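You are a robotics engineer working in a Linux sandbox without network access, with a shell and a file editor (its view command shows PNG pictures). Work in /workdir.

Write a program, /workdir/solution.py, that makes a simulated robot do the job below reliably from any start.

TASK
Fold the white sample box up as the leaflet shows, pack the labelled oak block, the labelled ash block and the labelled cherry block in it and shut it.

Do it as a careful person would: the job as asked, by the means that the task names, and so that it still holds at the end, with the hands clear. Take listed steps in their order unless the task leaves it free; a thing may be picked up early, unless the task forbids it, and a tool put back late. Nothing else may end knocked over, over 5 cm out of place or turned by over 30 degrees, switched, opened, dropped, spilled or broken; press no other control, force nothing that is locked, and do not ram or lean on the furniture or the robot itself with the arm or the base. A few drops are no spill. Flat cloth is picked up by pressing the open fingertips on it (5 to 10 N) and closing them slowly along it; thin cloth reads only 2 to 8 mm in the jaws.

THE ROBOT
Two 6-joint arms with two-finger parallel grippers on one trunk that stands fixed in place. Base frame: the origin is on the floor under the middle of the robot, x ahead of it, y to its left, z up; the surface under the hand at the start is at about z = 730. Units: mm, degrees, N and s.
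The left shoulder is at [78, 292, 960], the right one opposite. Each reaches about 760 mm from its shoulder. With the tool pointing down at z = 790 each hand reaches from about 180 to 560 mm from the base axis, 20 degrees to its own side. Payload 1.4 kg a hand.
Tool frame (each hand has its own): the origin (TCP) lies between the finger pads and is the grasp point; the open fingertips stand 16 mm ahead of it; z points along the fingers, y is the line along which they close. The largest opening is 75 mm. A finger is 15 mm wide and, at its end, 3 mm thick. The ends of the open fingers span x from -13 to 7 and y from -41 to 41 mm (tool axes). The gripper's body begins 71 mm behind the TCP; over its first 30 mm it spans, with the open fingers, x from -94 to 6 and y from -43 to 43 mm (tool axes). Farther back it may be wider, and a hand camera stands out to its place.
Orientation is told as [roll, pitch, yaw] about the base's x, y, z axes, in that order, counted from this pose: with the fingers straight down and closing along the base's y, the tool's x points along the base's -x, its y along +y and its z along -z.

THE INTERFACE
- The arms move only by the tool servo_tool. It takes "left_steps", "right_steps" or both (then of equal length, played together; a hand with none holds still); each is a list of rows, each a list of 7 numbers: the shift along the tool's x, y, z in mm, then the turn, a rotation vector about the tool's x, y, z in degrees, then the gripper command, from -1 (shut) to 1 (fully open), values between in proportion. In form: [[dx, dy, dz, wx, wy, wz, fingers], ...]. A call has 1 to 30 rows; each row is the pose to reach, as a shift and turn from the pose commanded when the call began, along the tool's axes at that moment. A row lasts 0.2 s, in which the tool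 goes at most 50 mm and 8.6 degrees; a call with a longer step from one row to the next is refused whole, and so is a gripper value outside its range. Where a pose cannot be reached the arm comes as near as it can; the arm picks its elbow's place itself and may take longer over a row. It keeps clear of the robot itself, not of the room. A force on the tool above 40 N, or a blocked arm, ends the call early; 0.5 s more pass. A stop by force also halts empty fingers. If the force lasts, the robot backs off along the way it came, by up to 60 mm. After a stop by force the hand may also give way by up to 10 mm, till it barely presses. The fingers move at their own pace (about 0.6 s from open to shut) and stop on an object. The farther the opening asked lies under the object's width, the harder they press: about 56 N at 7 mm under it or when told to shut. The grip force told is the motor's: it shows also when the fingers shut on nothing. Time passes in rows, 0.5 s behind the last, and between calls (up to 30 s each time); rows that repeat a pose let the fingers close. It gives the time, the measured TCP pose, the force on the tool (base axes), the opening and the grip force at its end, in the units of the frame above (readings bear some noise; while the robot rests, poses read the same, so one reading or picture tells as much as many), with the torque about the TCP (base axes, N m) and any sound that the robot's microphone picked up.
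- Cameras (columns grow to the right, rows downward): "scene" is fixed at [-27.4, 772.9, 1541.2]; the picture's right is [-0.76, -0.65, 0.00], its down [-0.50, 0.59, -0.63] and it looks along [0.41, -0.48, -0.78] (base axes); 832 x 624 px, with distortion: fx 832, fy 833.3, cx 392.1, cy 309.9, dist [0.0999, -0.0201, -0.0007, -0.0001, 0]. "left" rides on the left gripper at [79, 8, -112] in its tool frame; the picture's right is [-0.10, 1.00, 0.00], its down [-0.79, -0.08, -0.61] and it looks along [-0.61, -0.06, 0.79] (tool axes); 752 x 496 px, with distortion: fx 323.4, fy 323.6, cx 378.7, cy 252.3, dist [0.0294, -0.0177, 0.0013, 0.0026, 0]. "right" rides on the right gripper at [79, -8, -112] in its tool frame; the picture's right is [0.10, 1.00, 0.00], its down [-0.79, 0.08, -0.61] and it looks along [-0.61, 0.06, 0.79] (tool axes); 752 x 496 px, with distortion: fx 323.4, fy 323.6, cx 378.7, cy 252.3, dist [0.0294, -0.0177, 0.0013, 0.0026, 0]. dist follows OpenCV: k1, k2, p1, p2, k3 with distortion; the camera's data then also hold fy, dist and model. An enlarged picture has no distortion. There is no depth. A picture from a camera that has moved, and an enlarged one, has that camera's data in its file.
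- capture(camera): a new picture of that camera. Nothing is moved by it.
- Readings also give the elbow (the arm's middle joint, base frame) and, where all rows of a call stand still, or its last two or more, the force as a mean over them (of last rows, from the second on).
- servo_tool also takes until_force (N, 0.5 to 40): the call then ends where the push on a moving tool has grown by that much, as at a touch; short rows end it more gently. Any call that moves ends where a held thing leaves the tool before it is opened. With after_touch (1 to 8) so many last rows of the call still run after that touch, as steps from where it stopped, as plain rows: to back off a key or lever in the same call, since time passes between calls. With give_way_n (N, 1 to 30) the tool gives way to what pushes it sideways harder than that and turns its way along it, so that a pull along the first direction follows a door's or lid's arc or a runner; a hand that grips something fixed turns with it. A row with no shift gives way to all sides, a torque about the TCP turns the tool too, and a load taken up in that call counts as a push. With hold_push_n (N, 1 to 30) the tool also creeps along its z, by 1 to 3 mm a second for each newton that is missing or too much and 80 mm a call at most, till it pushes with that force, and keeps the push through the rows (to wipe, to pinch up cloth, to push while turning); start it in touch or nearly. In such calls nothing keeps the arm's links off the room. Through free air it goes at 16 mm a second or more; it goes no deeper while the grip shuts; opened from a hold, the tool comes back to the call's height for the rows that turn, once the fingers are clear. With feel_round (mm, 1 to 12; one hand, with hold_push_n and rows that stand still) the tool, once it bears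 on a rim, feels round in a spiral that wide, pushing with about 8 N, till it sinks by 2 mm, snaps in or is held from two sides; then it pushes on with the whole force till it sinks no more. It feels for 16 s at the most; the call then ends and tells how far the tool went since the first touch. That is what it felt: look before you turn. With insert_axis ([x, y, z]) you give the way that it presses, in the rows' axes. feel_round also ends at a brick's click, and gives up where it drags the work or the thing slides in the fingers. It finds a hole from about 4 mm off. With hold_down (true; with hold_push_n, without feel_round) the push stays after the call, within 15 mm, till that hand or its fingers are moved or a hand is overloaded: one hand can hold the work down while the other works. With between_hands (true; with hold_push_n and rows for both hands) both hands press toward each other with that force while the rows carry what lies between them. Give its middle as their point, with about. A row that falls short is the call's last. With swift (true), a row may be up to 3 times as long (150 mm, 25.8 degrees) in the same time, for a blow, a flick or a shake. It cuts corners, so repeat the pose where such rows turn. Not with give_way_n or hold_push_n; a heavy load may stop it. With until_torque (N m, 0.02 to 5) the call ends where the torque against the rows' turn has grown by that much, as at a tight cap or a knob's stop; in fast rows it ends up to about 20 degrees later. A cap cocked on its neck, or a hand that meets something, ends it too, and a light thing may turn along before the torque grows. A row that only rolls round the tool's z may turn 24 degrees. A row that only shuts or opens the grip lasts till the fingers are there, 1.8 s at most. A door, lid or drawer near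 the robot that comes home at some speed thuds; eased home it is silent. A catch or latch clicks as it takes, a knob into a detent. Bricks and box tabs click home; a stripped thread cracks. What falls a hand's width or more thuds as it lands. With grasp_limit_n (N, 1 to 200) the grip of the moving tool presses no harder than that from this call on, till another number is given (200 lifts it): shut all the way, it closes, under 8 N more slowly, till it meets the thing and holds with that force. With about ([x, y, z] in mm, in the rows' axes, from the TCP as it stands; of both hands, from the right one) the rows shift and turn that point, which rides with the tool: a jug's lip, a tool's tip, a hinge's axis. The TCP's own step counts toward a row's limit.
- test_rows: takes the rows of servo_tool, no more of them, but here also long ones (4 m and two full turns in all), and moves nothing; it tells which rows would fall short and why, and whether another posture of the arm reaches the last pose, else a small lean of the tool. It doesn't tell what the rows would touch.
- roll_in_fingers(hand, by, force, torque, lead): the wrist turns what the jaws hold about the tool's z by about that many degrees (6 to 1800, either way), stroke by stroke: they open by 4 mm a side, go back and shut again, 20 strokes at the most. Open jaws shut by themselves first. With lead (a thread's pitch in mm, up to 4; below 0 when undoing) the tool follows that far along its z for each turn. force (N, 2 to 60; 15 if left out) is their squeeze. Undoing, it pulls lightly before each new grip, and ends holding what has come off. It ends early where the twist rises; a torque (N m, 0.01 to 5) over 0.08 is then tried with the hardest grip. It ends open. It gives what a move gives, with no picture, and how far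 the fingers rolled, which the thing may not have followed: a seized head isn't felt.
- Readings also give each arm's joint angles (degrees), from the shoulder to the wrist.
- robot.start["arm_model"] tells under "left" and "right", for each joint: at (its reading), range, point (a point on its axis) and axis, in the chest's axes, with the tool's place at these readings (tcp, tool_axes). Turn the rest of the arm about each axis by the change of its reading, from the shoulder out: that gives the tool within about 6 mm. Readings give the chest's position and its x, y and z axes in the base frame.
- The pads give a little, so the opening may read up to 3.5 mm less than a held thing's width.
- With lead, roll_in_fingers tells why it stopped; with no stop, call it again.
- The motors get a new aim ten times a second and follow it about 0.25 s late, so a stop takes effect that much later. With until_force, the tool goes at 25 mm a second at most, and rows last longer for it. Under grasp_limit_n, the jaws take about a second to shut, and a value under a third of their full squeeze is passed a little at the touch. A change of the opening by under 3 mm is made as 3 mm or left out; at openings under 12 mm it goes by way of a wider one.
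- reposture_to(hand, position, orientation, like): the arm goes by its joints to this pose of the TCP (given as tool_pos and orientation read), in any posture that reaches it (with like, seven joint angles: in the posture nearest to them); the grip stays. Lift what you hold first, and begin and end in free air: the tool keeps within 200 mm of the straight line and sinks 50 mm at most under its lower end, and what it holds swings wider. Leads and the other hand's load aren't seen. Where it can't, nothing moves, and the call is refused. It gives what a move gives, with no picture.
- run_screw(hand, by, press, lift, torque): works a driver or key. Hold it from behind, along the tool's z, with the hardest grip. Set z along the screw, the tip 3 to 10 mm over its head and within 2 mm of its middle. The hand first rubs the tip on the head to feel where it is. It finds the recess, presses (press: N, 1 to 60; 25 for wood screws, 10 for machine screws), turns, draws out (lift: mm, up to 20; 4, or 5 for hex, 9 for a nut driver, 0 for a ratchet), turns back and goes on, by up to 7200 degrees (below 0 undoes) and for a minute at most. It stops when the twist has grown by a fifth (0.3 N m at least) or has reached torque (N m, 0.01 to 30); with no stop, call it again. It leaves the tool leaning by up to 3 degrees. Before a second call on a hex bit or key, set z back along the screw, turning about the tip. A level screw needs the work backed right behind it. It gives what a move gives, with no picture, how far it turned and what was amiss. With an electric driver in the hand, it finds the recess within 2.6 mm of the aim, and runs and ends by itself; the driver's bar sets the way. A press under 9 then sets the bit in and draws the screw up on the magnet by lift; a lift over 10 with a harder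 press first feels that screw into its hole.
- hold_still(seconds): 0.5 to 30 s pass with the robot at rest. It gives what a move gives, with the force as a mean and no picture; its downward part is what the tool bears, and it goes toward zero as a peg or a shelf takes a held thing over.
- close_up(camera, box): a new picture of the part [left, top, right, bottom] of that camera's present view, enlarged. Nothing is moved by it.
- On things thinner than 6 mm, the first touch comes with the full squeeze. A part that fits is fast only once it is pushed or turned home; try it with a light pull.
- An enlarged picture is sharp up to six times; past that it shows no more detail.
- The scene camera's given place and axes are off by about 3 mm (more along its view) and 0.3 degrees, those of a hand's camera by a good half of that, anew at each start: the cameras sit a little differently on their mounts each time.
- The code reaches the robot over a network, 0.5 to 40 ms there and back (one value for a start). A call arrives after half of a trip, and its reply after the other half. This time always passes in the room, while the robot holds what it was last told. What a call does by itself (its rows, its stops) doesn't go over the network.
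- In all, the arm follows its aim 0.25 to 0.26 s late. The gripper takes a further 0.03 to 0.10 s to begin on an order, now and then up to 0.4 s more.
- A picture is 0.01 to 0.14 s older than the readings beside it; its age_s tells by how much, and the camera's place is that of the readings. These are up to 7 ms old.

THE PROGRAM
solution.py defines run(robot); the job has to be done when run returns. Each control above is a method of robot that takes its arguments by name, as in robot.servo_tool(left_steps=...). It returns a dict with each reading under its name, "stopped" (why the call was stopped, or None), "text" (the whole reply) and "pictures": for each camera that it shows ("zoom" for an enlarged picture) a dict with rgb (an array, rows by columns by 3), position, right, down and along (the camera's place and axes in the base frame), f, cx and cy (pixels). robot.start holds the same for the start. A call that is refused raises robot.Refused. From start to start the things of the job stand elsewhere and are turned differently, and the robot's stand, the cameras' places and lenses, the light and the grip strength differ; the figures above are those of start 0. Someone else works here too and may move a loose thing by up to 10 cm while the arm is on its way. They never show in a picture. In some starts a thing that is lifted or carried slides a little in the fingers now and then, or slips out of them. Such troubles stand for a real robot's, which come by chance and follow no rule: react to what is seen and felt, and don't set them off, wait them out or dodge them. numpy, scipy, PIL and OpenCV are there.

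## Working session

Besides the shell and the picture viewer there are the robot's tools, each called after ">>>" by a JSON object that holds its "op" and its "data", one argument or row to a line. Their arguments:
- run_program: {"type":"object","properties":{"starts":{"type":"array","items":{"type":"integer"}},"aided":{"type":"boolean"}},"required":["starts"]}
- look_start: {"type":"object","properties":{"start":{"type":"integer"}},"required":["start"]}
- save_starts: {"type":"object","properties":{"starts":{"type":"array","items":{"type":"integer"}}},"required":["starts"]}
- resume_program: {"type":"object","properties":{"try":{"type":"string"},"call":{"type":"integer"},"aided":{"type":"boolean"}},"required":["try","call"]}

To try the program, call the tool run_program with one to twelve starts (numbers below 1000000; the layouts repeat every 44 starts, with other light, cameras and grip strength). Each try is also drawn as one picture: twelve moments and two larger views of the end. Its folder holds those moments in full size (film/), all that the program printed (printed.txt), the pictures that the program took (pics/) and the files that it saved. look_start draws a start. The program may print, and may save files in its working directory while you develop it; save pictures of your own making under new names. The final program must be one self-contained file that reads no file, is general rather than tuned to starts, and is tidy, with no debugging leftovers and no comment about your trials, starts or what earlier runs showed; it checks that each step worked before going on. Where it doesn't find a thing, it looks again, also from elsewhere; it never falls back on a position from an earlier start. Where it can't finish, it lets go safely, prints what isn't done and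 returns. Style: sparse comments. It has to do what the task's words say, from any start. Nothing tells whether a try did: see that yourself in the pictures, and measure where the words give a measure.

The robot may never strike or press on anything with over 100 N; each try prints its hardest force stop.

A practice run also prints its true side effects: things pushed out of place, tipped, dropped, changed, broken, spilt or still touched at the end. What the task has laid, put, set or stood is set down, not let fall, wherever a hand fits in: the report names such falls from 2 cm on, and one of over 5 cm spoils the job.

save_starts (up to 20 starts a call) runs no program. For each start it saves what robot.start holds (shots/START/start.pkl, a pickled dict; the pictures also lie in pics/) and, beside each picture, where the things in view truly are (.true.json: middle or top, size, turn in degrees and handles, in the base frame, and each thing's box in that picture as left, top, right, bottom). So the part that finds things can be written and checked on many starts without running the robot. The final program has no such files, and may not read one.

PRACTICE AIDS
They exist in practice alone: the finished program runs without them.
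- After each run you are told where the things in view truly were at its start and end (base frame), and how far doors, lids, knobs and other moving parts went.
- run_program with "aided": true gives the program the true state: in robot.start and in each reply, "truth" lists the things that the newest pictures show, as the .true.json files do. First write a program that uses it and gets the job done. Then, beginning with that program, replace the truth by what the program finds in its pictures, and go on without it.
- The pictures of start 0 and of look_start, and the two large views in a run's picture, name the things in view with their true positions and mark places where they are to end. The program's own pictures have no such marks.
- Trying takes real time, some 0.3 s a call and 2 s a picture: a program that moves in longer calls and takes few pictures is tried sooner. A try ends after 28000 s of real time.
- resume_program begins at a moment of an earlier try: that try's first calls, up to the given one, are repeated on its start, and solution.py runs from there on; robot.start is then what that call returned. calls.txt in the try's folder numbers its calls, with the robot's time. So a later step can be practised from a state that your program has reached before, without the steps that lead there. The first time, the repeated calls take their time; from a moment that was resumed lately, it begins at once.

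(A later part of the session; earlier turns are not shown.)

```bash
cd /workdir && cat src/fold.py
```

```text
# ---------------------------------------------------------------- folding

class Flap(Work):
    """Jaws across a crease whose flap lies on the table, the outer pad on the flap."""

    def __init__(self, cell, arm, crease, out, length, shift, flip, lean, tilt=0):
        super().__init__(cell, arm)
        self.tilt = tilt
        self.out, self.length, self.lean, self.radius = vec(*out, 0), length, lean, length - 16
        self.axis = np.cross(UP, self.out)
        self.crease = vec(*crease, 0) + shift * self.axis
        self.R = leaning(np.degrees(np.arctan2(out[1], out[0])) + 90 * flip, lean)
        self.outer = np.sign(self.out @ self.R[:, 1])
        self.cost = abs(lean) / 3 + abs(shift) / 25

    def aim(self, reach, height, tilt, width, push=0.0, lift=0.0, finger=1):
        """The outer (or inner) fingertip `reach` beyond the crease, the tool leaning outward by `tilt`."""
        at = sole(self.lean) + vec(0, finger * self.outer * width / 2, 0)
        pose = placed(self.crease + self.out * reach + UP * height, rv(self.axis * tilt) @ self.R, at)
        return Aim(pose, UP * lift - self.out * push, at, width)

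    def tip(self, finger=1):
        p = self.where(sole(self.lean) + vec(0, finger * self.outer * self.arm.read('opening') / 2, 0)) - self.crease
        return p @ self.out, p[2]


class Pinch(Flap):
    """Squeezes the flap's edge against the inner finger's foothold and tips it up, so that it stays ajar."""
    PRESS, SQUEEZE, WIDTH, WIDEST, ANGLE = 19.0, 13.0, 66.0, 75.0, 25.0

    def straddle(self, inset, tilt, width, press=0.0, share=1.0, opening=None):
        """The inner finger stands `inset` behind the crease and bears that share of the press."""
        aim = self.aim(-inset, CARD, -tilt, width, finger=-1)
        at = aim.at * (1, 2 * share - 1, 1)
        return pressing(aim._replace(at=at, opening=width if opening is None else opening), press)

    def outline(self):
        inset, wide = self.WIDTH - self.length, self.WIDTH + 8
        return [lifted(self.straddle(inset, 0, wide), 30), self.straddle(inset, -3, wide, self.PRESS),
                self.straddle(inset, 18, self.WIDTH, self.PRESS)]

    def run(self, share):
        L, press, inset, wide = self.length, self.PRESS, self.WIDTH - self.length, self.WIDTH + 8
        self.come(self.outline()[0])
        self.touch(self.straddle(inset, -np.degrees(CARD / wide), wide, share=0.5), 12)
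        level = np.degrees((self.tip()[1] - self.tip(-1)[1] + CARD) / wide)

        def flat(width, press, opening=None):
            return self.straddle(inset, level - np.degrees(CARD / width), width, press, share, opening)
        print('   level', round(level, 1), np.round(self.tip(), 1), np.round(self.tip(-1), 1))  #D
        self.go(flat(wide, press))
        self.go(flat(self.WIDTH, press, 0), hold=6, grasp_limit_n=self.SQUEEZE)
        print('   shut', self.arm.read('opening'), self.arm.read('grasp_force'), np.round(self.tip(), 1), np.round(self.tip(-1), 1))  #D
        if self.arm.read('opening') > self.WIDEST:
            inset -= self.arm.read('opening') - self.WIDEST + 2
            self.go(flat(self.WIDEST - 2, 7, self.WIDEST - 3), hold=4)
            self.go(flat(self.WIDEST - 2, press, self.WIDEST - 3))
            print('   slid', self.arm.read('opening'), self.arm.read('grasp_force'), np.round(self.tip(), 1), np.round(self.tip(-1), 1))  #D
        held, tilt, inset = self.arm.read('opening'), level, -self.tip(-1)[0]
        if held > L - 4:
            aims, back = [], max(held - L, 0)
            for rise in np.linspace(0, self.ANGLE * L / (L + back), 10):
                width = back * cos(rise) + np.sqrt(min(L, held) ** 2 - (back * sin(rise)) ** 2)
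                tilt = level + rise - np.degrees(CARD / held)
                aims.append(self.straddle(inset, tilt, width, press, min(1, share + rise / 20), 0))
            self.go(*aims, hold=8)
            print('   top', self.arm.read('opening'), self.arm.read('grasp_force'), np.round(self.tip(), 1)); look(self.cell, self.arm.hand, fix=False)  #D
        self.go(self.straddle(inset + 1, tilt, wide, 6), lifted(self.straddle(inset + 1, tilt, wide), 6),
                lifted(self.straddle(inset - 4, 0, wide), 30))


class FrontPinch(Pinch):
    """The inner finger has to stand on the narrow wall top, or two creases share the bend and both spring back."""
    WIDTH, WIDEST, ANGLE = 54.0, 49.0, 28.0


class Hook(Flap):
    """Hooks a flap that stands ajar and bends it far enough for it to spring back upright."""

    def behind(self, angle, moment=0.0):
        r = self.radius
        return self.aim(r * cos(angle) + 1.5 * sin(angle), 1.5 + r * sin(angle) - 1.5 * cos(angle), 5, 30,
                        moment / r * sin(angle), moment / r * cos(angle))

    def strain(self, spots):
        return (22 - self.tilt) / 4 + np.abs((spots - self.crease) @ self.axis) / 25

    def edge(self, angle, below, push=0.0, gap=0.0):
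        L = self.length
        return self.aim(L * cos(angle) + below * sin(self.tilt) + gap, L * sin(angle) - below, self.tilt, 60, push)

    def outline(self):
        return [lifted(self.edge(0, 0, gap=9), 55), self.edge(0, 0, gap=9), self.behind(90, 200), self.behind(140, 300)]

    def run(self, ajar, over, moment, dwell):
        L, push = self.length, 9 - self.tilt / 9

        def bending(angle):
            return self.behind(angle, moment * np.clip((angle - ajar) / (ajar + 15), 0, 1))
        if ajar < 40:
            below = min(L * sin(ajar), 8)
            press = 3.0 * (below < 8)
            (self.touch if press else self.stand)(self.edge(ajar, below, gap=9), 2 * press)
            self.go(pressing(self.edge(ajar, below, 0), press, -2 * self.out), step=4)
            angles = ajar + np.linspace(0, 1, 8) ** 1.5 * (55 - ajar)
            aims = [self.edge(a, below + 0.1 * (a - ajar), min(push, 1.2 * moment / L / sin(a))) for a in angles]
            aims[0] = aims[0]._replace(force=aims[0].force - press * UP)
        else:
            self.stand(self.edge(ajar, 18, gap=12), 0)
            aims = [self.edge(ajar, 18)]
        self.go(*aims, *map(bending, np.linspace(max(70, ajar + 10), over - 15, 6)), self.behind(over, 1.3 * moment))
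        look(self.cell, self.arm.hand, fix=False)  #D
        self.cell.robot.hold_still(seconds=dwell)
        print('   over', np.round(self.tip(), 1), pushes(self.cell, self.arm, self.behind(over).at)); look(self.cell, self.arm.hand, fix=False)  #D
        self.go(*[self.behind(a, m) for a, m in zip(np.linspace(over, 80, 5)[1:], moment * vec(0.5, 0.2, 0, 0))],
                self.aim(22, self.radius, 5, 30), self.aim(22, 75, 5, 30), step=15)


def chain(front, top, inner, back=0.0):
    """Reach and height of the front wall's top and of a point `back` from the inner wall's edge, and that wall's slope."""
    slopes = np.cumsum((front, top, inner))
    points = np.cumsum(vec(48.2, 6.7, 44.6 - back)[:, None] * np.c_[cos(slopes), sin(slopes)], 0) + (0, 1.5)
    return points[0], points[2] + 1.5 * vec(sin(slopes[2]), -cos(slopes[2])), slopes[2]


class Raise(Flap):
    """Hooks the front wall up by its far edge, grasps it as deep as the wall top and creases that."""

    def riding(self, front, top, inner, push=0.0, gap=0.0):
        _, edge, slope = chain(front, top, inner)
        tip = edge - np.interp(slope, (10, 70), (5, 9)) * vec(sin(self.tilt), cos(self.tilt))
        lift = np.clip(min(200, 12 * slope) - push * edge[1], 0, 200) / edge[0] * (push > 0)
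        return self.aim(tip[0] + gap, max(tip[1], 0), self.tilt, 30, push, lift)

    def grasped(self, front, top, opening=0.0, depth=52.0):
        _, tip, slope = chain(front, top, 0, depth)
        return self.aim(*tip, 90 - slope, max(opening, 3))._replace(opening=opening)

    def strain(self, spots):
        return np.abs((spots - self.crease) @ self.axis) / 25

    def outline(self):
        start = self.riding(0, 0, 0, gap=9)
        return [lifted(start, 40), start, self.riding(22, 14, 26, 4), self.grasped(44, 18, 14), self.grasped(15, 78)]

    def run(self):
        rest = vec(*(max(0, self.cell.angles[name]) for name in family('front')))
        start = self.riding(*rest, gap=9)
        press = 3.0 * (apply(start.pose, start.at)[2] < 2)
        (self.touch if press else self.stand)(start, 2 * press)
        self.go(pressing(self.riding(*rest), press, -2 * self.out), pressing(self.riding(*rest), press, -5.5 * self.out), step=4)
        print('   edge', np.round(self.tip(), 1))  #D
        way = (((0, 3, 8), 6), ((1, 6, 11), 6), ((5, 9, 16), 5.5), ((12, 12, 21), 4.5), ((22, 14, 25), 3.7), ((34, 14, 25), 3.2))
        self.go(*[self.riding(*np.maximum(rest, state), push) for state, push in way], step=8)
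        print('   up', np.round(self.tip(), 1)); look(self.cell, self.arm.hand, fix=False)  #D
        self.go(self.grasped(42, 26, 16, 25)._replace(force=-3 * self.out), self.grasped(44, 18, 14, 54)._replace(force=-3 * self.out),
                step=8, ease=True)
        self.arm.grip(0.0, hold=3, grasp_limit_n=50)
        print('   grasp', np.round(self.tip(), 1), self.arm.read('opening'), self.arm.read('grasp_force')); look(self.cell, self.arm.hand, fix=False)  #D
        if self.arm.read('opening') > 1.2:
            self.go(*[self.grasped(*state) for state in np.linspace((38, 26), (15, 78), 6)], hold=8)
            print('   bent', np.round(self.tip(), 1), self.arm.read('opening'), self.arm.read('grasp_force')); look(self.cell, self.arm.hand, fix=False)  #D
            self.go(self.grasped(18, 58), self.grasped(20, 42))
        loose = self.grasped(20, 42)._replace(opening=30.0)
        self.go(loose, loose, loose._replace(pose=backed(loose.pose, 70)))


class Roll(Flap):
    """The inner fingertip stands the front up and takes the inner wall over and down; then the jaws squeeze it home."""
    MOMENT = 220.0

    def behind(self, front, bend, off=0.0, load=1.0):
        top = min(0.7 * bend, 90)
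        end, edge, slope = chain(front, top, bend - top)
        slope = max(slope, 95)
        bite = np.interp(slope, (100, 140, 180), (22, 14, 11))
        tip = edge - bite * vec(cos(slope), sin(slope)) + (2 * max(sin(slope), 0), 0) + off * vec(sin(slope), -cos(slope))
        if front < 90:
            push, lift = load * self.MOMENT * tip[::-1] / (tip @ tip)
        else:
            push, lift = np.linalg.solve(vec(tip, tip - end)[:, ::-1], self.MOMENT * vec(1.2, np.interp(bend, (55, 80), (0.6, 1))))
        width = max(14, end[0] - tip[0] + np.interp(slope, (110, 150), (0, 16)))
        return self.aim(*tip, np.interp(slope, (130, 200), (self.tilt, 0)), width, push, lift, finger=-1)

    def strain(self, spots):
        return np.abs((spots - self.crease) @ self.axis) / 12

    def rest(self):
        return self.cell.angles['front'], self.cell.angles['top'] + self.cell.angles['inner']

    def squeeze(self, width, press=0.0, opening=None, tilt=0.0):
        return pressing(self.aim(1.5, 14, tilt, width), press)._replace(opening=width if opening is None else opening)

    def seat(self):
        """Under a light grip the pads slide down and drag the tabs into their slots."""
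        self.cell.heard = ''
        self.go(self.squeeze(10, 0, 0), hold=6, grasp_limit_n=9)
        for press in (14, 19, 24):
            self.go(self.squeeze(10, press, 0), hold=5, step=2)
            print('   down', np.round(self.tip(-1), 1), self.arm.read('opening'), self.arm.read('grasp_force'))  #D
            if 'click' in self.cell.heard:
                break
        self.go(self.squeeze(10, 0, 0))

    def outline(self):
        start = self.behind(*self.rest(), 14, 0)
        return [lifted(start, 50), start, self.behind(70, 60), self.behind(90, 100), self.squeeze(40, 6)]

    def run(self):
        front, bend = self.rest()
        self.go(self.behind(front, bend, 14, 0), step=15, ease=True)
        self.arm.settle()
        self.go(self.behind(front, bend, 0, 0), step=8)
        way = [*np.linspace((front + 8, bend + 14), (88, bend + 22), 6), *[(90, a) for a in range(66, 140, 12) if a > bend + 26]]
        self.follow(*[self.behind(*state) for state in way])
        show(self.cell, self.arm, 'rolled', self.behind(90, 138).at); look(self.cell, self.arm.hand, fix=False)  #D
        self.go(self.aim(-28, 22, 0, 34, 0, -8, finger=-1), self.squeeze(24, 6), self.squeeze(18, 2), step=4, grasp_limit_n=200)
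        for tilt in (0, 0, 3, -3, 3, 0):
            self.go(self.squeeze(10, -2, 0, tilt), hold=6)
            print('   hard', np.round(self.tip(-1), 1), self.arm.read('opening'), self.arm.read('grasp_force'))  #D
            if self.arm.read('opening') < 11:
                self.seat()
                break
        self.go(self.squeeze(10, 0, 30), hold=2)
        retreat(self.cell, self.arm, 80)


class Ear(Work):
    """Grasps an ear from above and turns it round the end of its side wall."""

    def __init__(self, cell, arm, name, flip, lean):
        super().__init__(cell, arm)
        self.name, self.cost = name, abs(lean) / 3
        self.signs = np.sign(PANELS[name][3][0] + (0,))
        self.R = leaning(90 * flip, lean)

    def aim(self, angle, opening):
        grasp = placed(self.signs * (96.5, 83.2 + 34, 0) + 25 * UP, self.R)
        turn = about(self.signs * (96.5, 83.2, 0), UP * angle * self.signs[0] * self.signs[1])
        return Aim(turn @ grasp, NONE, TIP, opening)

    def strain(self, spots):
        return 400 / np.linalg.norm(spots - self.signs * (96.5, 83.2, 0), axis=1)

    def outline(self):
        start = self.cell.angles[self.name]
        return [lifted(self.aim(start, 40), 45), self.aim(start, 40)] + [self.aim(a, 3) for a in (50, 100, 145)]

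    def run(self, over):
        start = self.cell.angles[self.name]
        self.go(lifted(self.aim(start, 40), 32), ease=True)
        self.arm.settle()
        self.go(self.aim(start, 40), step=12, ease=True)
        self.arm.grip(1.0, grasp_limit_n=35)
        print('   grasp', self.arm.read('opening'), self.arm.read('grasp_force'))  #D
        self.go(*[self.aim(a, 1.0) for a in np.linspace(start, over, 12)[1:]], hold=10, turn=8)
        show(self.cell, self.arm, 'ear'); look(self.cell, self.arm.hand, fix=False)  #D
        self.go(*[self.aim(a, 1.0) for a in np.linspace(over, 88, 5)[1:]], turn=8)
        self.go(self.aim(88, 24), self.aim(88, 24), lifted(self.aim(88, 24), 50), step=15)


BASE_SPOTS = [(u, v) for u in (-25, 0, 25) for v in (-45, 0, 45)]
LID_SPOTS = [(u, v) for u in (-35, 0, 35) for v in (160, 200)]
# name: the crease's middle, the way out, the flap's width, the room along it, the crease's moment (N mm), footholds
FLAPS = {'side+': ((96.5, 0), (1, 0), 47.0, 60, 190, BASE_SPOTS),
         'side-': ((-96.5, 0), (-1, 0), 47.0, 60, 190, BASE_SPOTS),
         'wing+': ((92.2, 230), (1, 0), 39.5, 30, 170, LID_SPOTS),
         'wing-': ((-92.2, 230), (-1, 0), 39.5, 30, 170, LID_SPOTS),
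         'tuck': ((0, 297.2), (0, 1), 39.1, 50, 200, LID_SPOTS)}


def with_hold(cell, work, hold, action):
    """Runs the action while the other hand holds the box down."""
    holder = Work(cell, cell.other(work.arm))
    work.come(work.outline()[0])
    holder.arm.opening = hold.opening
    travel(cell, holder.arm, cell.box @ lifted(hold, 25).pose)
    holder.stand(hold, -hold.force[2])
    work.arm.brace = holder.arm, moved(cell.box, pressing(hold, -hold.force[2]))
    try:
        action()
    finally:
        work.arm.brace = None
    holder.step_off(hold, 30)


def fold_flap(cell, name, over, dwell, done=78):
    crease, out, length, span, moment, spots = FLAPS[name]

    def ways(kind, leans, tilts=(0,)):
        return [kind(cell, arm, crease, out, length, shift, flip, lean, tilt) for arm in cell.arms.values()
                for shift in np.linspace(-span, span, 5) for flip in (1, -1) for lean in leans for tilt in tilts]
    hooking = Job(cell, ways(Hook, (0, -10, 10), (8, 22)), family(name), [{name: a} for a in (60, 100, 150)],
                  standing_on(spots, 18.0))
    for _ in range(3):
        if cell.angles[name] > done:
            return
        if cell.angles[name] < 3.5:
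            pinching = Job(cell, ways(Pinch, (0,)), family(name))
            pinch = arrange(cell, Both(pinching, hooking)).work
            pinch.run(0.85)
            cell.check(pinch.arm)
        if cell.angles[name] >= 3.5:
            choice = arrange(cell, hooking, 3.0)
            with_hold(cell, choice.work, *choice.holds, lambda: choice.work.run(cell.angles[name], over, moment, dwell))
            cell.check(choice.work.arm)


class Both:
    """A job that is to be done where the next one has room too."""

    def __init__(self, first, second):
        self.first, self.second = first, second

    def rate(self, box):
        choice = self.first.rate(box)
        return choice if choice.score < -10 else choice._replace(score=min(choice.score, self.second.rate(box).score))


def fold_ear(cell, name, over=145):
    works = [Ear(cell, arm, name, flip, lean) for arm in cell.arms.values() for flip in (1, -1) for lean in (0, -12, 12, 24)]
    job = Job(cell, works, [name, PANELS[name][0]], [{name: a} for a in (0, 60, 100, 150)],
              standing_on(BASE_SPOTS + [(-60, -165), (0, -165), (60, -165), (-40, 170), (40, 170)], 12.0))
    choice = arrange(cell, job)
    with_hold(cell, choice.work, *choice.holds, lambda: choice.work.run(over))
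    cell.check(choice.work.arm)


def front_ways(cell, kind, leans, tilts, crease=-86.5, length=99.5, shifts=(-15, 0, 15)):
    return [kind(cell, arm, (0, crease), (0, -1), length, shift, flip, lean, tilt) for arm in cell.arms.values()
            for shift in shifts for flip in (1, -1) for lean in leans for tilt in tilts]


def raise_front(cell):
    spots, moving = [(u, v) for u in (-25, 0, 25) for v in (25, 50, 65)], family('front')
    for _ in range(4):
        if cell.angles['top'] + cell.angles['inner'] > 22:
            return
        raising = Job(cell, front_ways(cell, Raise, (0, -10, 10), (14,)), moving, [{'front': 35, 'top': 16, 'inner': 30}],
                      standing_on(spots, 14.0))
        if cell.angles['top'] + cell.angles['inner'] < 3.5:
            pinching = Job(cell, front_ways(cell, FrontPinch, (0,), (0,), -141.4, 44.6), moving)
            pinch = arrange(cell, Both(pinching, raising)).work
            pinch.run(0.85)
            cell.check(pinch.arm)
        if cell.angles['top'] + cell.angles['inner'] >= 3.5:
            choice = arrange(cell, raising, 3.0)
            with_hold(cell, choice.work, *choice.holds, choice.work.run)
            cell.check(choice.work.arm)


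def roll_front(cell):
    spots = [(u, v) for u in (-25, 0, 25) for v in (25, 50, 65)]
    job = Job(cell, front_ways(cell, Roll, (0, -10, 10), (0, 8)), family('front') + ['front ear+', 'front ear-'],
              [{'front': 85, 'top': 30, 'inner': 60}], standing_on(spots, 18.0))
    choice = arrange(cell, job, 3.0)
    with_hold(cell, choice.work, *choice.holds, choice.work.run)
    cell.check(choice.work.arm)


def square_sides(cell):
    for name in ('side+', 'side-'):
        if cell.angles[name] < 79:
            cell.check(carry(cell, cell.box, [name]))
```

```bash
cd /workdir && cat src/lid.py exp/e33.py exp/e34.py exp/e35.py
```

```text
# ---------------------------------------------------------------- the lid

def lid_angles(slope):
    back = min(90.0, max(0.6 * slope, slope - 13))
    return {'back': back, 'lid': slope - back}


def lid_frame(slope):
    """From axes on the lid's outer face (u, away from its hinge, inward) to box axes."""
    return panel_frames(lid_angles(slope))['lid'] @ T(p=(0, 134.7, 0))


class Lift(Work):
    """Takes the lid up by a wing, which turns between the pads, till it stays ajar."""

    def __init__(self, cell, arm, side, splay):
        super().__init__(cell, arm)
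        self.side, self.splay, self.cost = side, splay, (20 - splay) / 5

    def grasped(self, slope, opening=0.0):
        lid = lid_frame(slope)
        wing = lid @ T(rv((0, self.side * self.splay, 0)), (self.side * 92.2, 95, 1.5))
        R = wing[:3, :3] @ rv((-0.75 * slope - 6, 0, 0)) @ leaning(-90, 0)
        return Aim(placed(apply(wing, (0, 0, 30)), R, NONE), NONE, NONE, opening)

    def outline(self):
        start = self.grasped(0, 50)
        return [start._replace(pose=backed(start.pose, 45)), start, self.grasped(45), self.grasped(90)]

    def run(self):
        self.go(self.grasped(0, 50), step=12, ease=True)
        self.arm.grip(0.0, hold=1, grasp_limit_n=14)
        print('   wing', self.arm.read('opening'))  #D
        self.go(*map(self.grasped, np.linspace(0, 90, 19)[1:]), hold=12)
        look(self.cell, 'scene', fix=False)  #D
        loose = self.grasped(45, 40)
        self.go(*map(self.grasped, (78, 66, 55, 45)), loose, loose, loose._replace(pose=backed(loose.pose, 60)))


class Push(Work):
    """The inner fingertip pushes the lid over from behind; the outer pad is there to fold a wing in."""
    WIDTH, TILT = 74.0, 22.0

    def __init__(self, cell, arm, side, lean):
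        super().__init__(cell, arm)
        self.side, self.lean, self.cost = side, lean, 0.0

    def behind(self, slope, off=34.0, squeeze=0.0, push=1.3, gap=0.0):
        lid = lid_frame(slope)
        along, inward = lid[:3, 1], lid[:3, 2]
        lean = np.interp(slope, (40, 110), (-24, self.lean))
        R = rv(along * self.side * np.interp(slope, (70, 120), (0, -self.TILT))) @ rv((lean, 0, 0)) @ leaning(90, 0)
        at = vec(7, -self.side * np.sign(R[0, 1]) * self.WIDTH / 2, 16)
        corner = apply(lid, (self.side * (14 + off), 163.5, 0))
        depth = np.interp(slope, (70, 120), (22, 52))
        tip = corner + depth * (R[:, 2] if slope < 90 + lean else -along) + vec(0, gap, 0)
        return Aim(placed(tip, R, at), push * inward - vec(self.side * squeeze, 0, 0), at, self.WIDTH)

    def outline(self):
        start = self.behind(22, gap=22, push=0)
        return [self.behind(124, 0, 8, 0), self.behind(150, 0, 8, 0), lifted(start, 45), start,
                *map(self.behind, (60, 95, 124)), self.behind(180, push=5)]


class Poke(Work):
    """Lays the straight sides of both fingers on the other wing, one at its crease, and folds it in."""
    WIDTH = 22.0

    def __init__(self, cell, arm, side, lean):
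        super().__init__(cell, arm)
        self.side, self.lean, self.cost = side, lean, abs(lean) / 10

    def beside(self, slope, off=0.0, squeeze=0.0):
        lid = lid_frame(slope)
        R = rv(lid[:3, 1] * self.side * -16) @ rv((self.lean * (slope / 150) ** 2, 0, 0)) @ leaning(90 - 90 * self.side, 0)
        at = vec(7, np.sign(R[:, 1] @ lid[:3, 2]) * self.WIDTH / 2, 16)
        tip = apply(lid, (self.side * (85.5 + off), 98, 29))
        return Aim(placed(tip, R, at), vec(-self.side * squeeze, 0, 0), at, self.WIDTH)

    def outline(self):
        return [self.beside(124, 0, 8), self.beside(150, 0, 8), self.beside(124, 38), self.beside(150, 25)]


def together(cell, works, steps):
    """Both hands go through their aims in step."""
    rows = [{arm: order for work, aim in zip(works, step) for arm, order in work.row(aim).items()} for step in steps]
    works[0].arm.send(rows)


def front_grasps():
    return [Aim(placed((u, -83.2, 42), leaning(heading, lean), NONE), NONE, NONE, 28.0)
            for u in (-55, 0, 55) for heading in (0, 180) for lean in (-45, -30, -15, 0, 15, 30, 45)]


def take_front(cell, arm, hold):
    holder = Work(cell, arm)
    holder.come(lifted(hold, 45))
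    holder.go(lifted(hold, 25), lifted(hold, 0), step=15, ease=True)
    arm.grip(0.0, grasp_limit_n=40)
    holder.go(pressing(hold, 5)._replace(opening=0.0))
    return holder


def leave_front(holder, hold):
    holder.go(lifted(hold, 0)._replace(opening=0.0))
    holder.go(lifted(hold, 0), hold=1)
    holder.go(lifted(hold, 32), moved(T(p=vec(0, -90, 0)), lifted(hold, 40)))
RESUME=('067_start0',570)
class Curl(Pinch):
    def outline(s):
        inset,wide=s.WIDTH-s.length,s.WIDTH+8
        return [lifted(s.straddle(inset,0,wide),45),s.straddle(inset,-3,wide,s.PRESS),s.straddle(inset,22,s.WIDTH-10,s.PRESS)]
    def run(s,a0,name,N=21):
        L,wide=s.length,74.; inset=min(s.WIDTH-L*cos(a0),42); c=s.cell
        def say(tag):
            c.robot.capture(camera=s.arm.hand); tr={NAMES.get(t['name'][17:]):t.get('now') for t in c.robot.log[-1]['truth']}; b=[t for t in c.robot.log[-1]['truth'] if t['name']=='white sample box']
            o,i=s.tip(),s.tip(-1); print('  ',tag,'a',tr.get(name),'w',s.arm.read('opening'),s.arm.read('grasp_force'),'in',np.round(i,1),b and b[0]['centre'][:2])
        s.come(lifted(s.straddle(inset,0,wide),45))
        s.touch(s.straddle(inset,-np.degrees(CARD/wide),wide,share=0.5),12)
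        level=np.degrees((s.tip()[1]-s.tip(-1)[1]+CARD)/wide)
        def flat(width,press,opening=None): return s.straddle(inset,level-np.degrees(CARD/width),width,press,0.85,opening)
        s.go(flat(wide,N)); s.go(flat(s.WIDTH,N,0),hold=9,grasp_limit_n=4.5 if a0>3 else 8)
        print('   shut',s.arm.read('opening'),s.arm.read('grasp_force')); held=s.arm.read('opening'); foot=-s.tip(-1)[0]; back=held-L*cos(a0)-1.5*sin(a0)
        def geo(a): return vec(back+L*cos(a)+1.5*sin(a),L*sin(a)-1.5)
        E=geo(a0); t0=-np.degrees(CARD/held); bite=E[1]*cos(t0)-E[0]*sin(t0); aims=[]
        for x in np.arange(a0+4,100,4):
            E=geo(x); t=np.degrees(np.arctan2(E[1],E[0])-np.arcsin(bite/np.linalg.norm(E))); w=E@vec(cos(t),sin(t))
            aim=s.straddle(foot,level+t,w,N,min(1,0.85+(x-a0)/20),0)
            aims.append(aim._replace(force=aim.force-3*s.out*min(1,(t+3)/15)))
            if t>(20 if a0>3 else 10): break
        s.go(*aims,hold=2 if a0>27 else 14); say('%d t%d w%d'%(x,t,w))
        if a0>27:
            ws=np.linspace(s.arm.read('opening'),3,7)[1:]
            s.go(*[s.straddle(np.interp(k,(3,ws[0]),(5,foot)),level+20,k,np.interp(k,(3,ws[0]),(6,N))) for k in ws],grasp_limit_n=40); say('closing')
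            s.go(s.straddle(5,level+20,3,6,opening=0),hold=18); say('shut')
            s.go(s.straddle(3,level,3,4,opening=0),lifted(s.straddle(3,level,3,opening=40),3),lifted(s.straddle(3,0,3,opening=50),55))
        else:
            s.go(s.straddle(foot+1,t,w+6,8),s.straddle(foot+1,t/2,wide,5),lifted(s.straddle(foot+1,0,wide),6),lifted(s.straddle(foot-8,0,wide),55))
def curl(c,name):
    crease,out,length,span,moment,_=FLAPS[name]
    for k in range(6):
        a0=max(0,c.angles[name])
        if a0>48: return
        works=[Curl(c,arm,crease,out,length,sh,fl,0) for arm in c.arms.values() for sh in np.linspace(-span,span,3) for fl in(1,-1)]
        w=arrange(c,Job(c,works,family(name)),3).work
        try: w.run(a0,name)
        except Trouble as e: print(e); w.arm.grip(74.); retreat(c,w.arm,60)
        c.check(w.arm)
def main(c):
    look(c,'left')
    curl(c,'wing-')
    curl(c,'wing+')
    curl(c,'tuck')
    FLAPS['tuck']=FLAPS['tuck'][:5]+(BASE_SPOTS,)
    fold_flap(c,'tuck',172,5,done=94)
RESUME=('068_start0',688)
def pack(c,block,u):
    a=c.arms['right']; board=c.obstacles.pop('board'); opts=[]
    card=c.card()
    for head in(90,-90):
        for lean in(0,-12,12,-24,24,-36,36):
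            G=placed((0,0,-2),leaning(head,lean),sole(lean))
            for turn in(90,-90):
                P=np.array([block@T(rv((0,0,turn)))@G,c.box@T(p=(u,2,12))@G]); P=np.r_[P,T(p=UP*70)@P]
                m=min(room(c,a,P,60).min(),2*apart(balls(a,P[1:2],48),card)[0]+20)
                opts.append((capped(m)-abs(lean)/4,P))
    c.obstacles['board']=board
    s,P=max(opts,key=lambda o:o[0]); print('pack',round(s),P[1][:3,2],P[1][:3,0])
    pick,put=Aim(P[0],opening=66.),Aim(P[1],opening=0.)
    bring(c,a,lifted(pick,70)); a.move(lifted(pick,22),ease=True); a.settle(); a.move(pick,step=10,ease=True)
    a.grip(0.,hold=2,grasp_limit_n=30); print('  held',a.read('opening'),a.read('grasp_force')); a.laden=True
    a.move(lifted(pick,70)._replace(opening=0.)); a.opening=0.
    a.move(lifted(put,75),ease=True); a.settle(); a.move(lifted(put,8),step=15,ease=True); a.settle(); a.move(pressing(put,4),step=3,hold=1)
    a.laden=False; w=a.read('opening')+8
    a.move(put._replace(opening=w),hold=2); a.move(lifted(put,75)._replace(opening=w),step=12)
def main(c):
    a=c.arms['left']; c.check(carry(c,flat_pose(358,122,-15))); park(c,a)
    for (x,y),u in (((517,-143),52),((366,-90),-52),((441,-117),0)):
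        pack(c,flat_pose(x,y,71,751),u)
    look(c,'right')
    moving=family('back'); sweep=[lid_angles(s) for s in(45,90)]
    job=Job(c,[Lift(c,a,sd,sp) for sd in(1,-1) for sp in(0,10,20)],moving,sweep,Holds(front_grasps(),5.,slice(None),card_points({**c.angles,**lid_angles(90)},moving)))
    ch=job.rate(c.box); tell(c,ch); w=ch.work; hold=ch.holds[0]; print(w.side,w.splay)
    w.come(w.outline()[0]); H=take_front(c,c.arms['right'],hold); w.run(); leave_front(H,hold); look(c,'scene')
RESUME=('069_start0',757)
def main(c):
    A,B=c.arms['left'],c.arms['right']; c.box=flat_pose(349,125,-16); c.angles.update(back=25,lid=11)
    moving=family('back')
    P=[Push(c,A,-1,l) for l in(-36,-24,-12,0)]; K=[Poke(c,B,1,l) for l in(30,45,58,70)]; best=(-99,)
    for p in P:
        m1,l1,_=loaded(c,A,moved(c.box,stacked(p.outline())))
        for k in K:
            m2,l2,_=loaded(c,B,moved(c.box,stacked(k.outline()))); m=min(m1.min(),m2.min(),*[apart(l1[n:n+1],l2[n],RADII)[0] for n in(0,1)])
            if m>best[0]: best=(m,p,k)
    m,p,k=best; print(round(m),p.lean,k.lean)
    job=Job(c,[p],moving,[],Holds(front_grasps(),5.,slice(2,7),card_points({**c.angles,**lid_angles(124)},moving)))
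    ch=job.rate(c.box); tell(c,ch); hold=ch.holds[0]
    def say(tag,s):
        look(c,((0,20,80),170),tag,fix=False); I=inv(c.box@lid_frame(s))
        print('     A',np.round(apply(I@A.pose(),p.behind(s).at)),pushes(c,A),'B',np.round(apply(I@B.pose(),k.beside(s).at)),pushes(c,B),c.heard)
    p.come(p.outline()[2]); H=take_front(c,B,hold)
    p.go(p.behind(22,gap=22,push=0),step=12)
    p.go(*[p.behind(x,push=min(1.3,x/40)) for x in np.linspace(24,124,22)],step=25); say('124',124)
    leave_front(H,hold); say('free',124)
    st=k.beside(124,45); B.opening=st.opening; c.angles.update(lid_angles(124)); travel(c,B,c.box@st.pose); B.settle(); k.go(k.beside(124,30),step=8); say('beside',124)
    together(c,(p,k),[(p.behind(124,max(0,34-5*i)-0,min(8,max(0,1.3*(i-2))),1.3),k.beside(124,max(0,30-4.4*i),min(8,max(0,1.3*(i-2))))) for i in range(1,13)]); say('squeezed',124)
    together(c,(p,k),[(p.behind(s,0,8),k.beside(s,0,8)) for s in np.linspace(126,138,8)]); say('138',138)
    together(c,(p,k),[(p.behind(s,0,8),k.beside(s,0,8)) for s in np.linspace(140,154,8)]); say('154',154)
    together(c,(p,k),[(p.behind(154,o,f),k.beside(154,o,f)) for o,f in((0,6),(2,4),(5,2),(10,0),(16,0),(22,0),(26,0))]); say('loose',154)
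    k.go(moved(T(p=vec(0,-90,30)),k.beside(154,45)))
    p.go(*[p.behind(s,26,0,4) for s in np.linspace(156,180,10)],step=15); p.go(p.behind(180,26,0,12),hold=10); say('pressed',180)
    e=p.behind(180,26,0,0); p.go(lifted(e,4),lifted(e,20),lifted(e,70),step=5); say('off',180)
    c.robot.hold_still(seconds=30); say('later',180)
```

```bash
cd /workdir && cat tools/v0.py /tmp/t8.py tools/fake.py tools/last.sh; cat /tmp/t5.py; ls runs | tail -5; ls runs/070_start0
```

```text
# offline vision helpers: exec(open('tools/v0.py').read())
import pickle,json,time,sys,glob
for f in ('core','model','plan','see','find'): exec(open(f'/workdir/src/{f}.py').read())
np.set_printoptions(suppress=True,linewidth=170,precision=1)
class C0:
    def __init__(s,start):
        class R: pass
        s.robot=R(); s.robot.start=start; s.reply=start; s.arms={}
        s.arms={h:Arm(s,h) for h in('left','right')}; s.mount_errors={n:np.zeros(6) for n in('scene','left','right')}
        s.box=flat_pose(400,160,0); s.angles={n:0. for n in CREASES}
def shot(i): return pickle.load(open(f'/workdir/shots/{i}/start.pkl','rb'))
def truth(i): return {t['name']:t for t in json.load(open(f'/workdir/shots/{i}/pics/000_scene.true.json'))['things']}
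def loadpic(p):
    c=json.load(open(p+'.json')); c['rgb']=cv2.imread(p+'.png')[:,:,::-1]; return c
def draw(c,v,edges=None,text=''):
    im=v.rgb[:,:,::-1].copy(); im[v.covered]=im[v.covered]//2+np.uint8([60,0,0])
    e=edges or box_edges(c.box,c.angles,v.eye); px,inw,sc,w=v.spots(e.points,e.along); ev=v.evidence(e.points,e.along,np.where(e.cut,1,2.5))[0]
    for p,k,x in zip(px,w,ev):
        if k>0: cv2.circle(im,tuple(np.round(p).astype(int).tolist()),2,(0,200,0) if x>0.5 else (0,0,255),-1)
    cv2.putText(im,text,(5,25),0,0.8,(255,0,255),2); return im
def sheet(ims,cols,w,out='/workdir/view/a.jpg'):
    h=int(w*0.7); ims=[cv2.resize(i,(w,h),interpolation=cv2.INTER_AREA) for i in ims]; ims+=[ims[0]*0]*(-len(ims)%cols)
    cv2.imwrite(out,np.vstack([np.hstack(ims[i:i+cols]) for i in range(0,len(ims),cols)]))
exec(open('tools/v0.py').read())
L=pickle.load(open('layouts.pkl','rb'))
for i in range(44):
    st=shot(i); c=C0(st); out=''; t=time.time()
    for n in('right','left'):
        v=View(c,n,st['pictures'][n]); F=find_blocks(v,vec(450,-180),300,760); out+=' | '+n[0]
        for k,b in F.items():
            D=inv(L[i]['blocks'][k])@b.pose; out+=f' {k[:3]} {D[0,3]:.0f},{D[1,3]:.0f},{yaw_of(D):.0f} m{b.misfit:.0f}'
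    print(i,out,round(time.time()-t,1))
# dry run of solution.py with an ideal robot (no contact): python3 tools/fake.py [start]
import sys,pickle,numpy as np,time
G={}; exec(open('/workdir/solution.py').read(),G)
st=pickle.load(open(f'/workdir/shots/{sys.argv[1] if len(sys.argv)>1 else 0}/start.pkl','rb'))
class R:
    Refused=RuntimeError
    def __init__(s):
        s.start=st; s.r={k:v for k,v in st.items() if k not in('pictures','arm_model')}; s.n=0; s.r["stopped"]=None; s.r["text"]=""
        s.kin={h:G['Kinematics'](st['arm_model'][h],np.array([0,0,960.])) for h in('left','right')}
        s.M={h:s.kin[h].pose(np.array(st[h+'_joint angles'])[G['JOINTS']]) for h in s.kin}
    def servo_tool(s,**kw):
        s.n+=1
        for h in s.kin:
            rows=kw.get(h+'_steps')
            if rows:
                r=rows[-1]; s.M[h]=s.M[h]@G['T'](G['rv'](r[3:6]),r[:3]); q=s.kin[h].inverse(s.M[h][None])[0][0]
                q=s.cell.arms[h].q if hasattr(s,'cell') else q; s.r[h+'_joint angles']=list(np.insert(q,2,0)); s.r[h+'_opening']=(r[6]+1)*37.5; n=len(rows)
        s.r['time']+=0.5+0.2*n
        return dict(s.r)
    def __getattr__(s,n): return lambda **kw: {**s.r,'pictures':{}}
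C=G['Cell']; i0=C.__init__
def init(c,*a,**k): i0(c,*a,**k); R.cell=c
C.__init__=init
def wrap_(cls,f):
    r=G[cls].run
    def run(w,*a): x=r(w,*a); f(w); return x
    G[cls].run=run
def nm(w): return ([n for n,f in G['FLAPS'].items() if np.allclose(f[1],w.out[:2]) and abs(f[2]-w.length)<.01]+['inner'])[0]
wrap_('Raise',lambda w:w.cell.angles.update(front=13.,top=44.,inner=4.)); wrap_('Roll',lambda w:w.cell.angles.update({n:90. for n in('front','top','inner','side+','side-','front ear+','front ear-')})); wrap_('Pinch',lambda w:w.cell.angles.update({nm(w):6.})); wrap_('Hook',lambda w:w.cell.angles.update({nm(w):92.}))
wrap_('Ear',lambda w:w.cell.angles.update({w.name:75.}))
import os; os.chdir('/tmp'); t=time.time(); r=R(); G['run'](r); print('calls',r.n,'time',round(r.r['time']),'cpu',round(time.time()-t,1))
#!/bin/bash
# last.sh cols width [sed selection] : montage of the newest run's pictures
d=${RUN:-$(ls -d runs/* | tail -1)}; rm -f view/a.jpg
python3 tools/mont.py view/a.jpg $1 $2 $(ls $d/pics/*.png | grep -v /000_ | sort -V | sed -n "${3:-p}")
exec(open('tools/v0.py').read())
ims=[]; L={}
for i in range(44):
    st=shot(i); c=C0(st); V=[View(c,n,st['pictures'][n]) for n in('scene','left')]; tr=truth(i); tb=tr['white sample box']; ash=tr['labelled ash block']
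    B=c.box=flat_pose(*tb['centre'][:2],tb['yaw'])
    for v in V:
        c.box=B; c.box,s=search([v],lambda eye:box_edges(c.box,c.angles,eye),c.box,36,8,12); refine(c,[v],(12,8,5),{},True); c.box=B; refine(c,[v],(25,16,10,6,3,2),{},True,0.3)
    t=time.time(); F,s=find_leaflet(V); t=time.time()-t
    c.obstacles={'board':(flat_pose(*ash['centre'][:2],ash['yaw']),vec(-70,-125,-9),vec(70,125,30))}
    E=find_table_edge(c,V); L[i]=dict(box=B,leaflet=F,edge=E,board=c.obstacles['board'][0],blocks={n[9:-6]:flat_pose(*t['centre'][:2],t['yaw'],751) for n,t in tr.items() if 'block' in n})
    print(i,round(E[0,3]+(E[1,3]-150)*np.tan(np.radians(yaw_of(E)))),round(yaw_of(E)),end=' | ')
    v=V[0]; im=v.rgb[:,:,::-1].copy()
    cv2.polylines(im,[v.project(apply(F@SHEET,np.c_[SHEET_OUTLINE,np.zeros(4)]))[0].astype(np.int32)],True,(0,200,0),3)
    cv2.polylines(im,[v.project(apply(E,[(0,-300,0),(0,370,0)]))[0].astype(np.int32)],False,(255,0,0),3); cv2.putText(im,str(i),(5,60),0,2,(255,0,255),4); ims.append(im)
pickle.dump(L,open('layouts.pkl','wb')); sheet(ims,8,250)
066_start0
067_start0
068_start0
069_start0
070_start0
calls.txt
film
film.png
log.pkl
pics
printed.txt
solution.py
```

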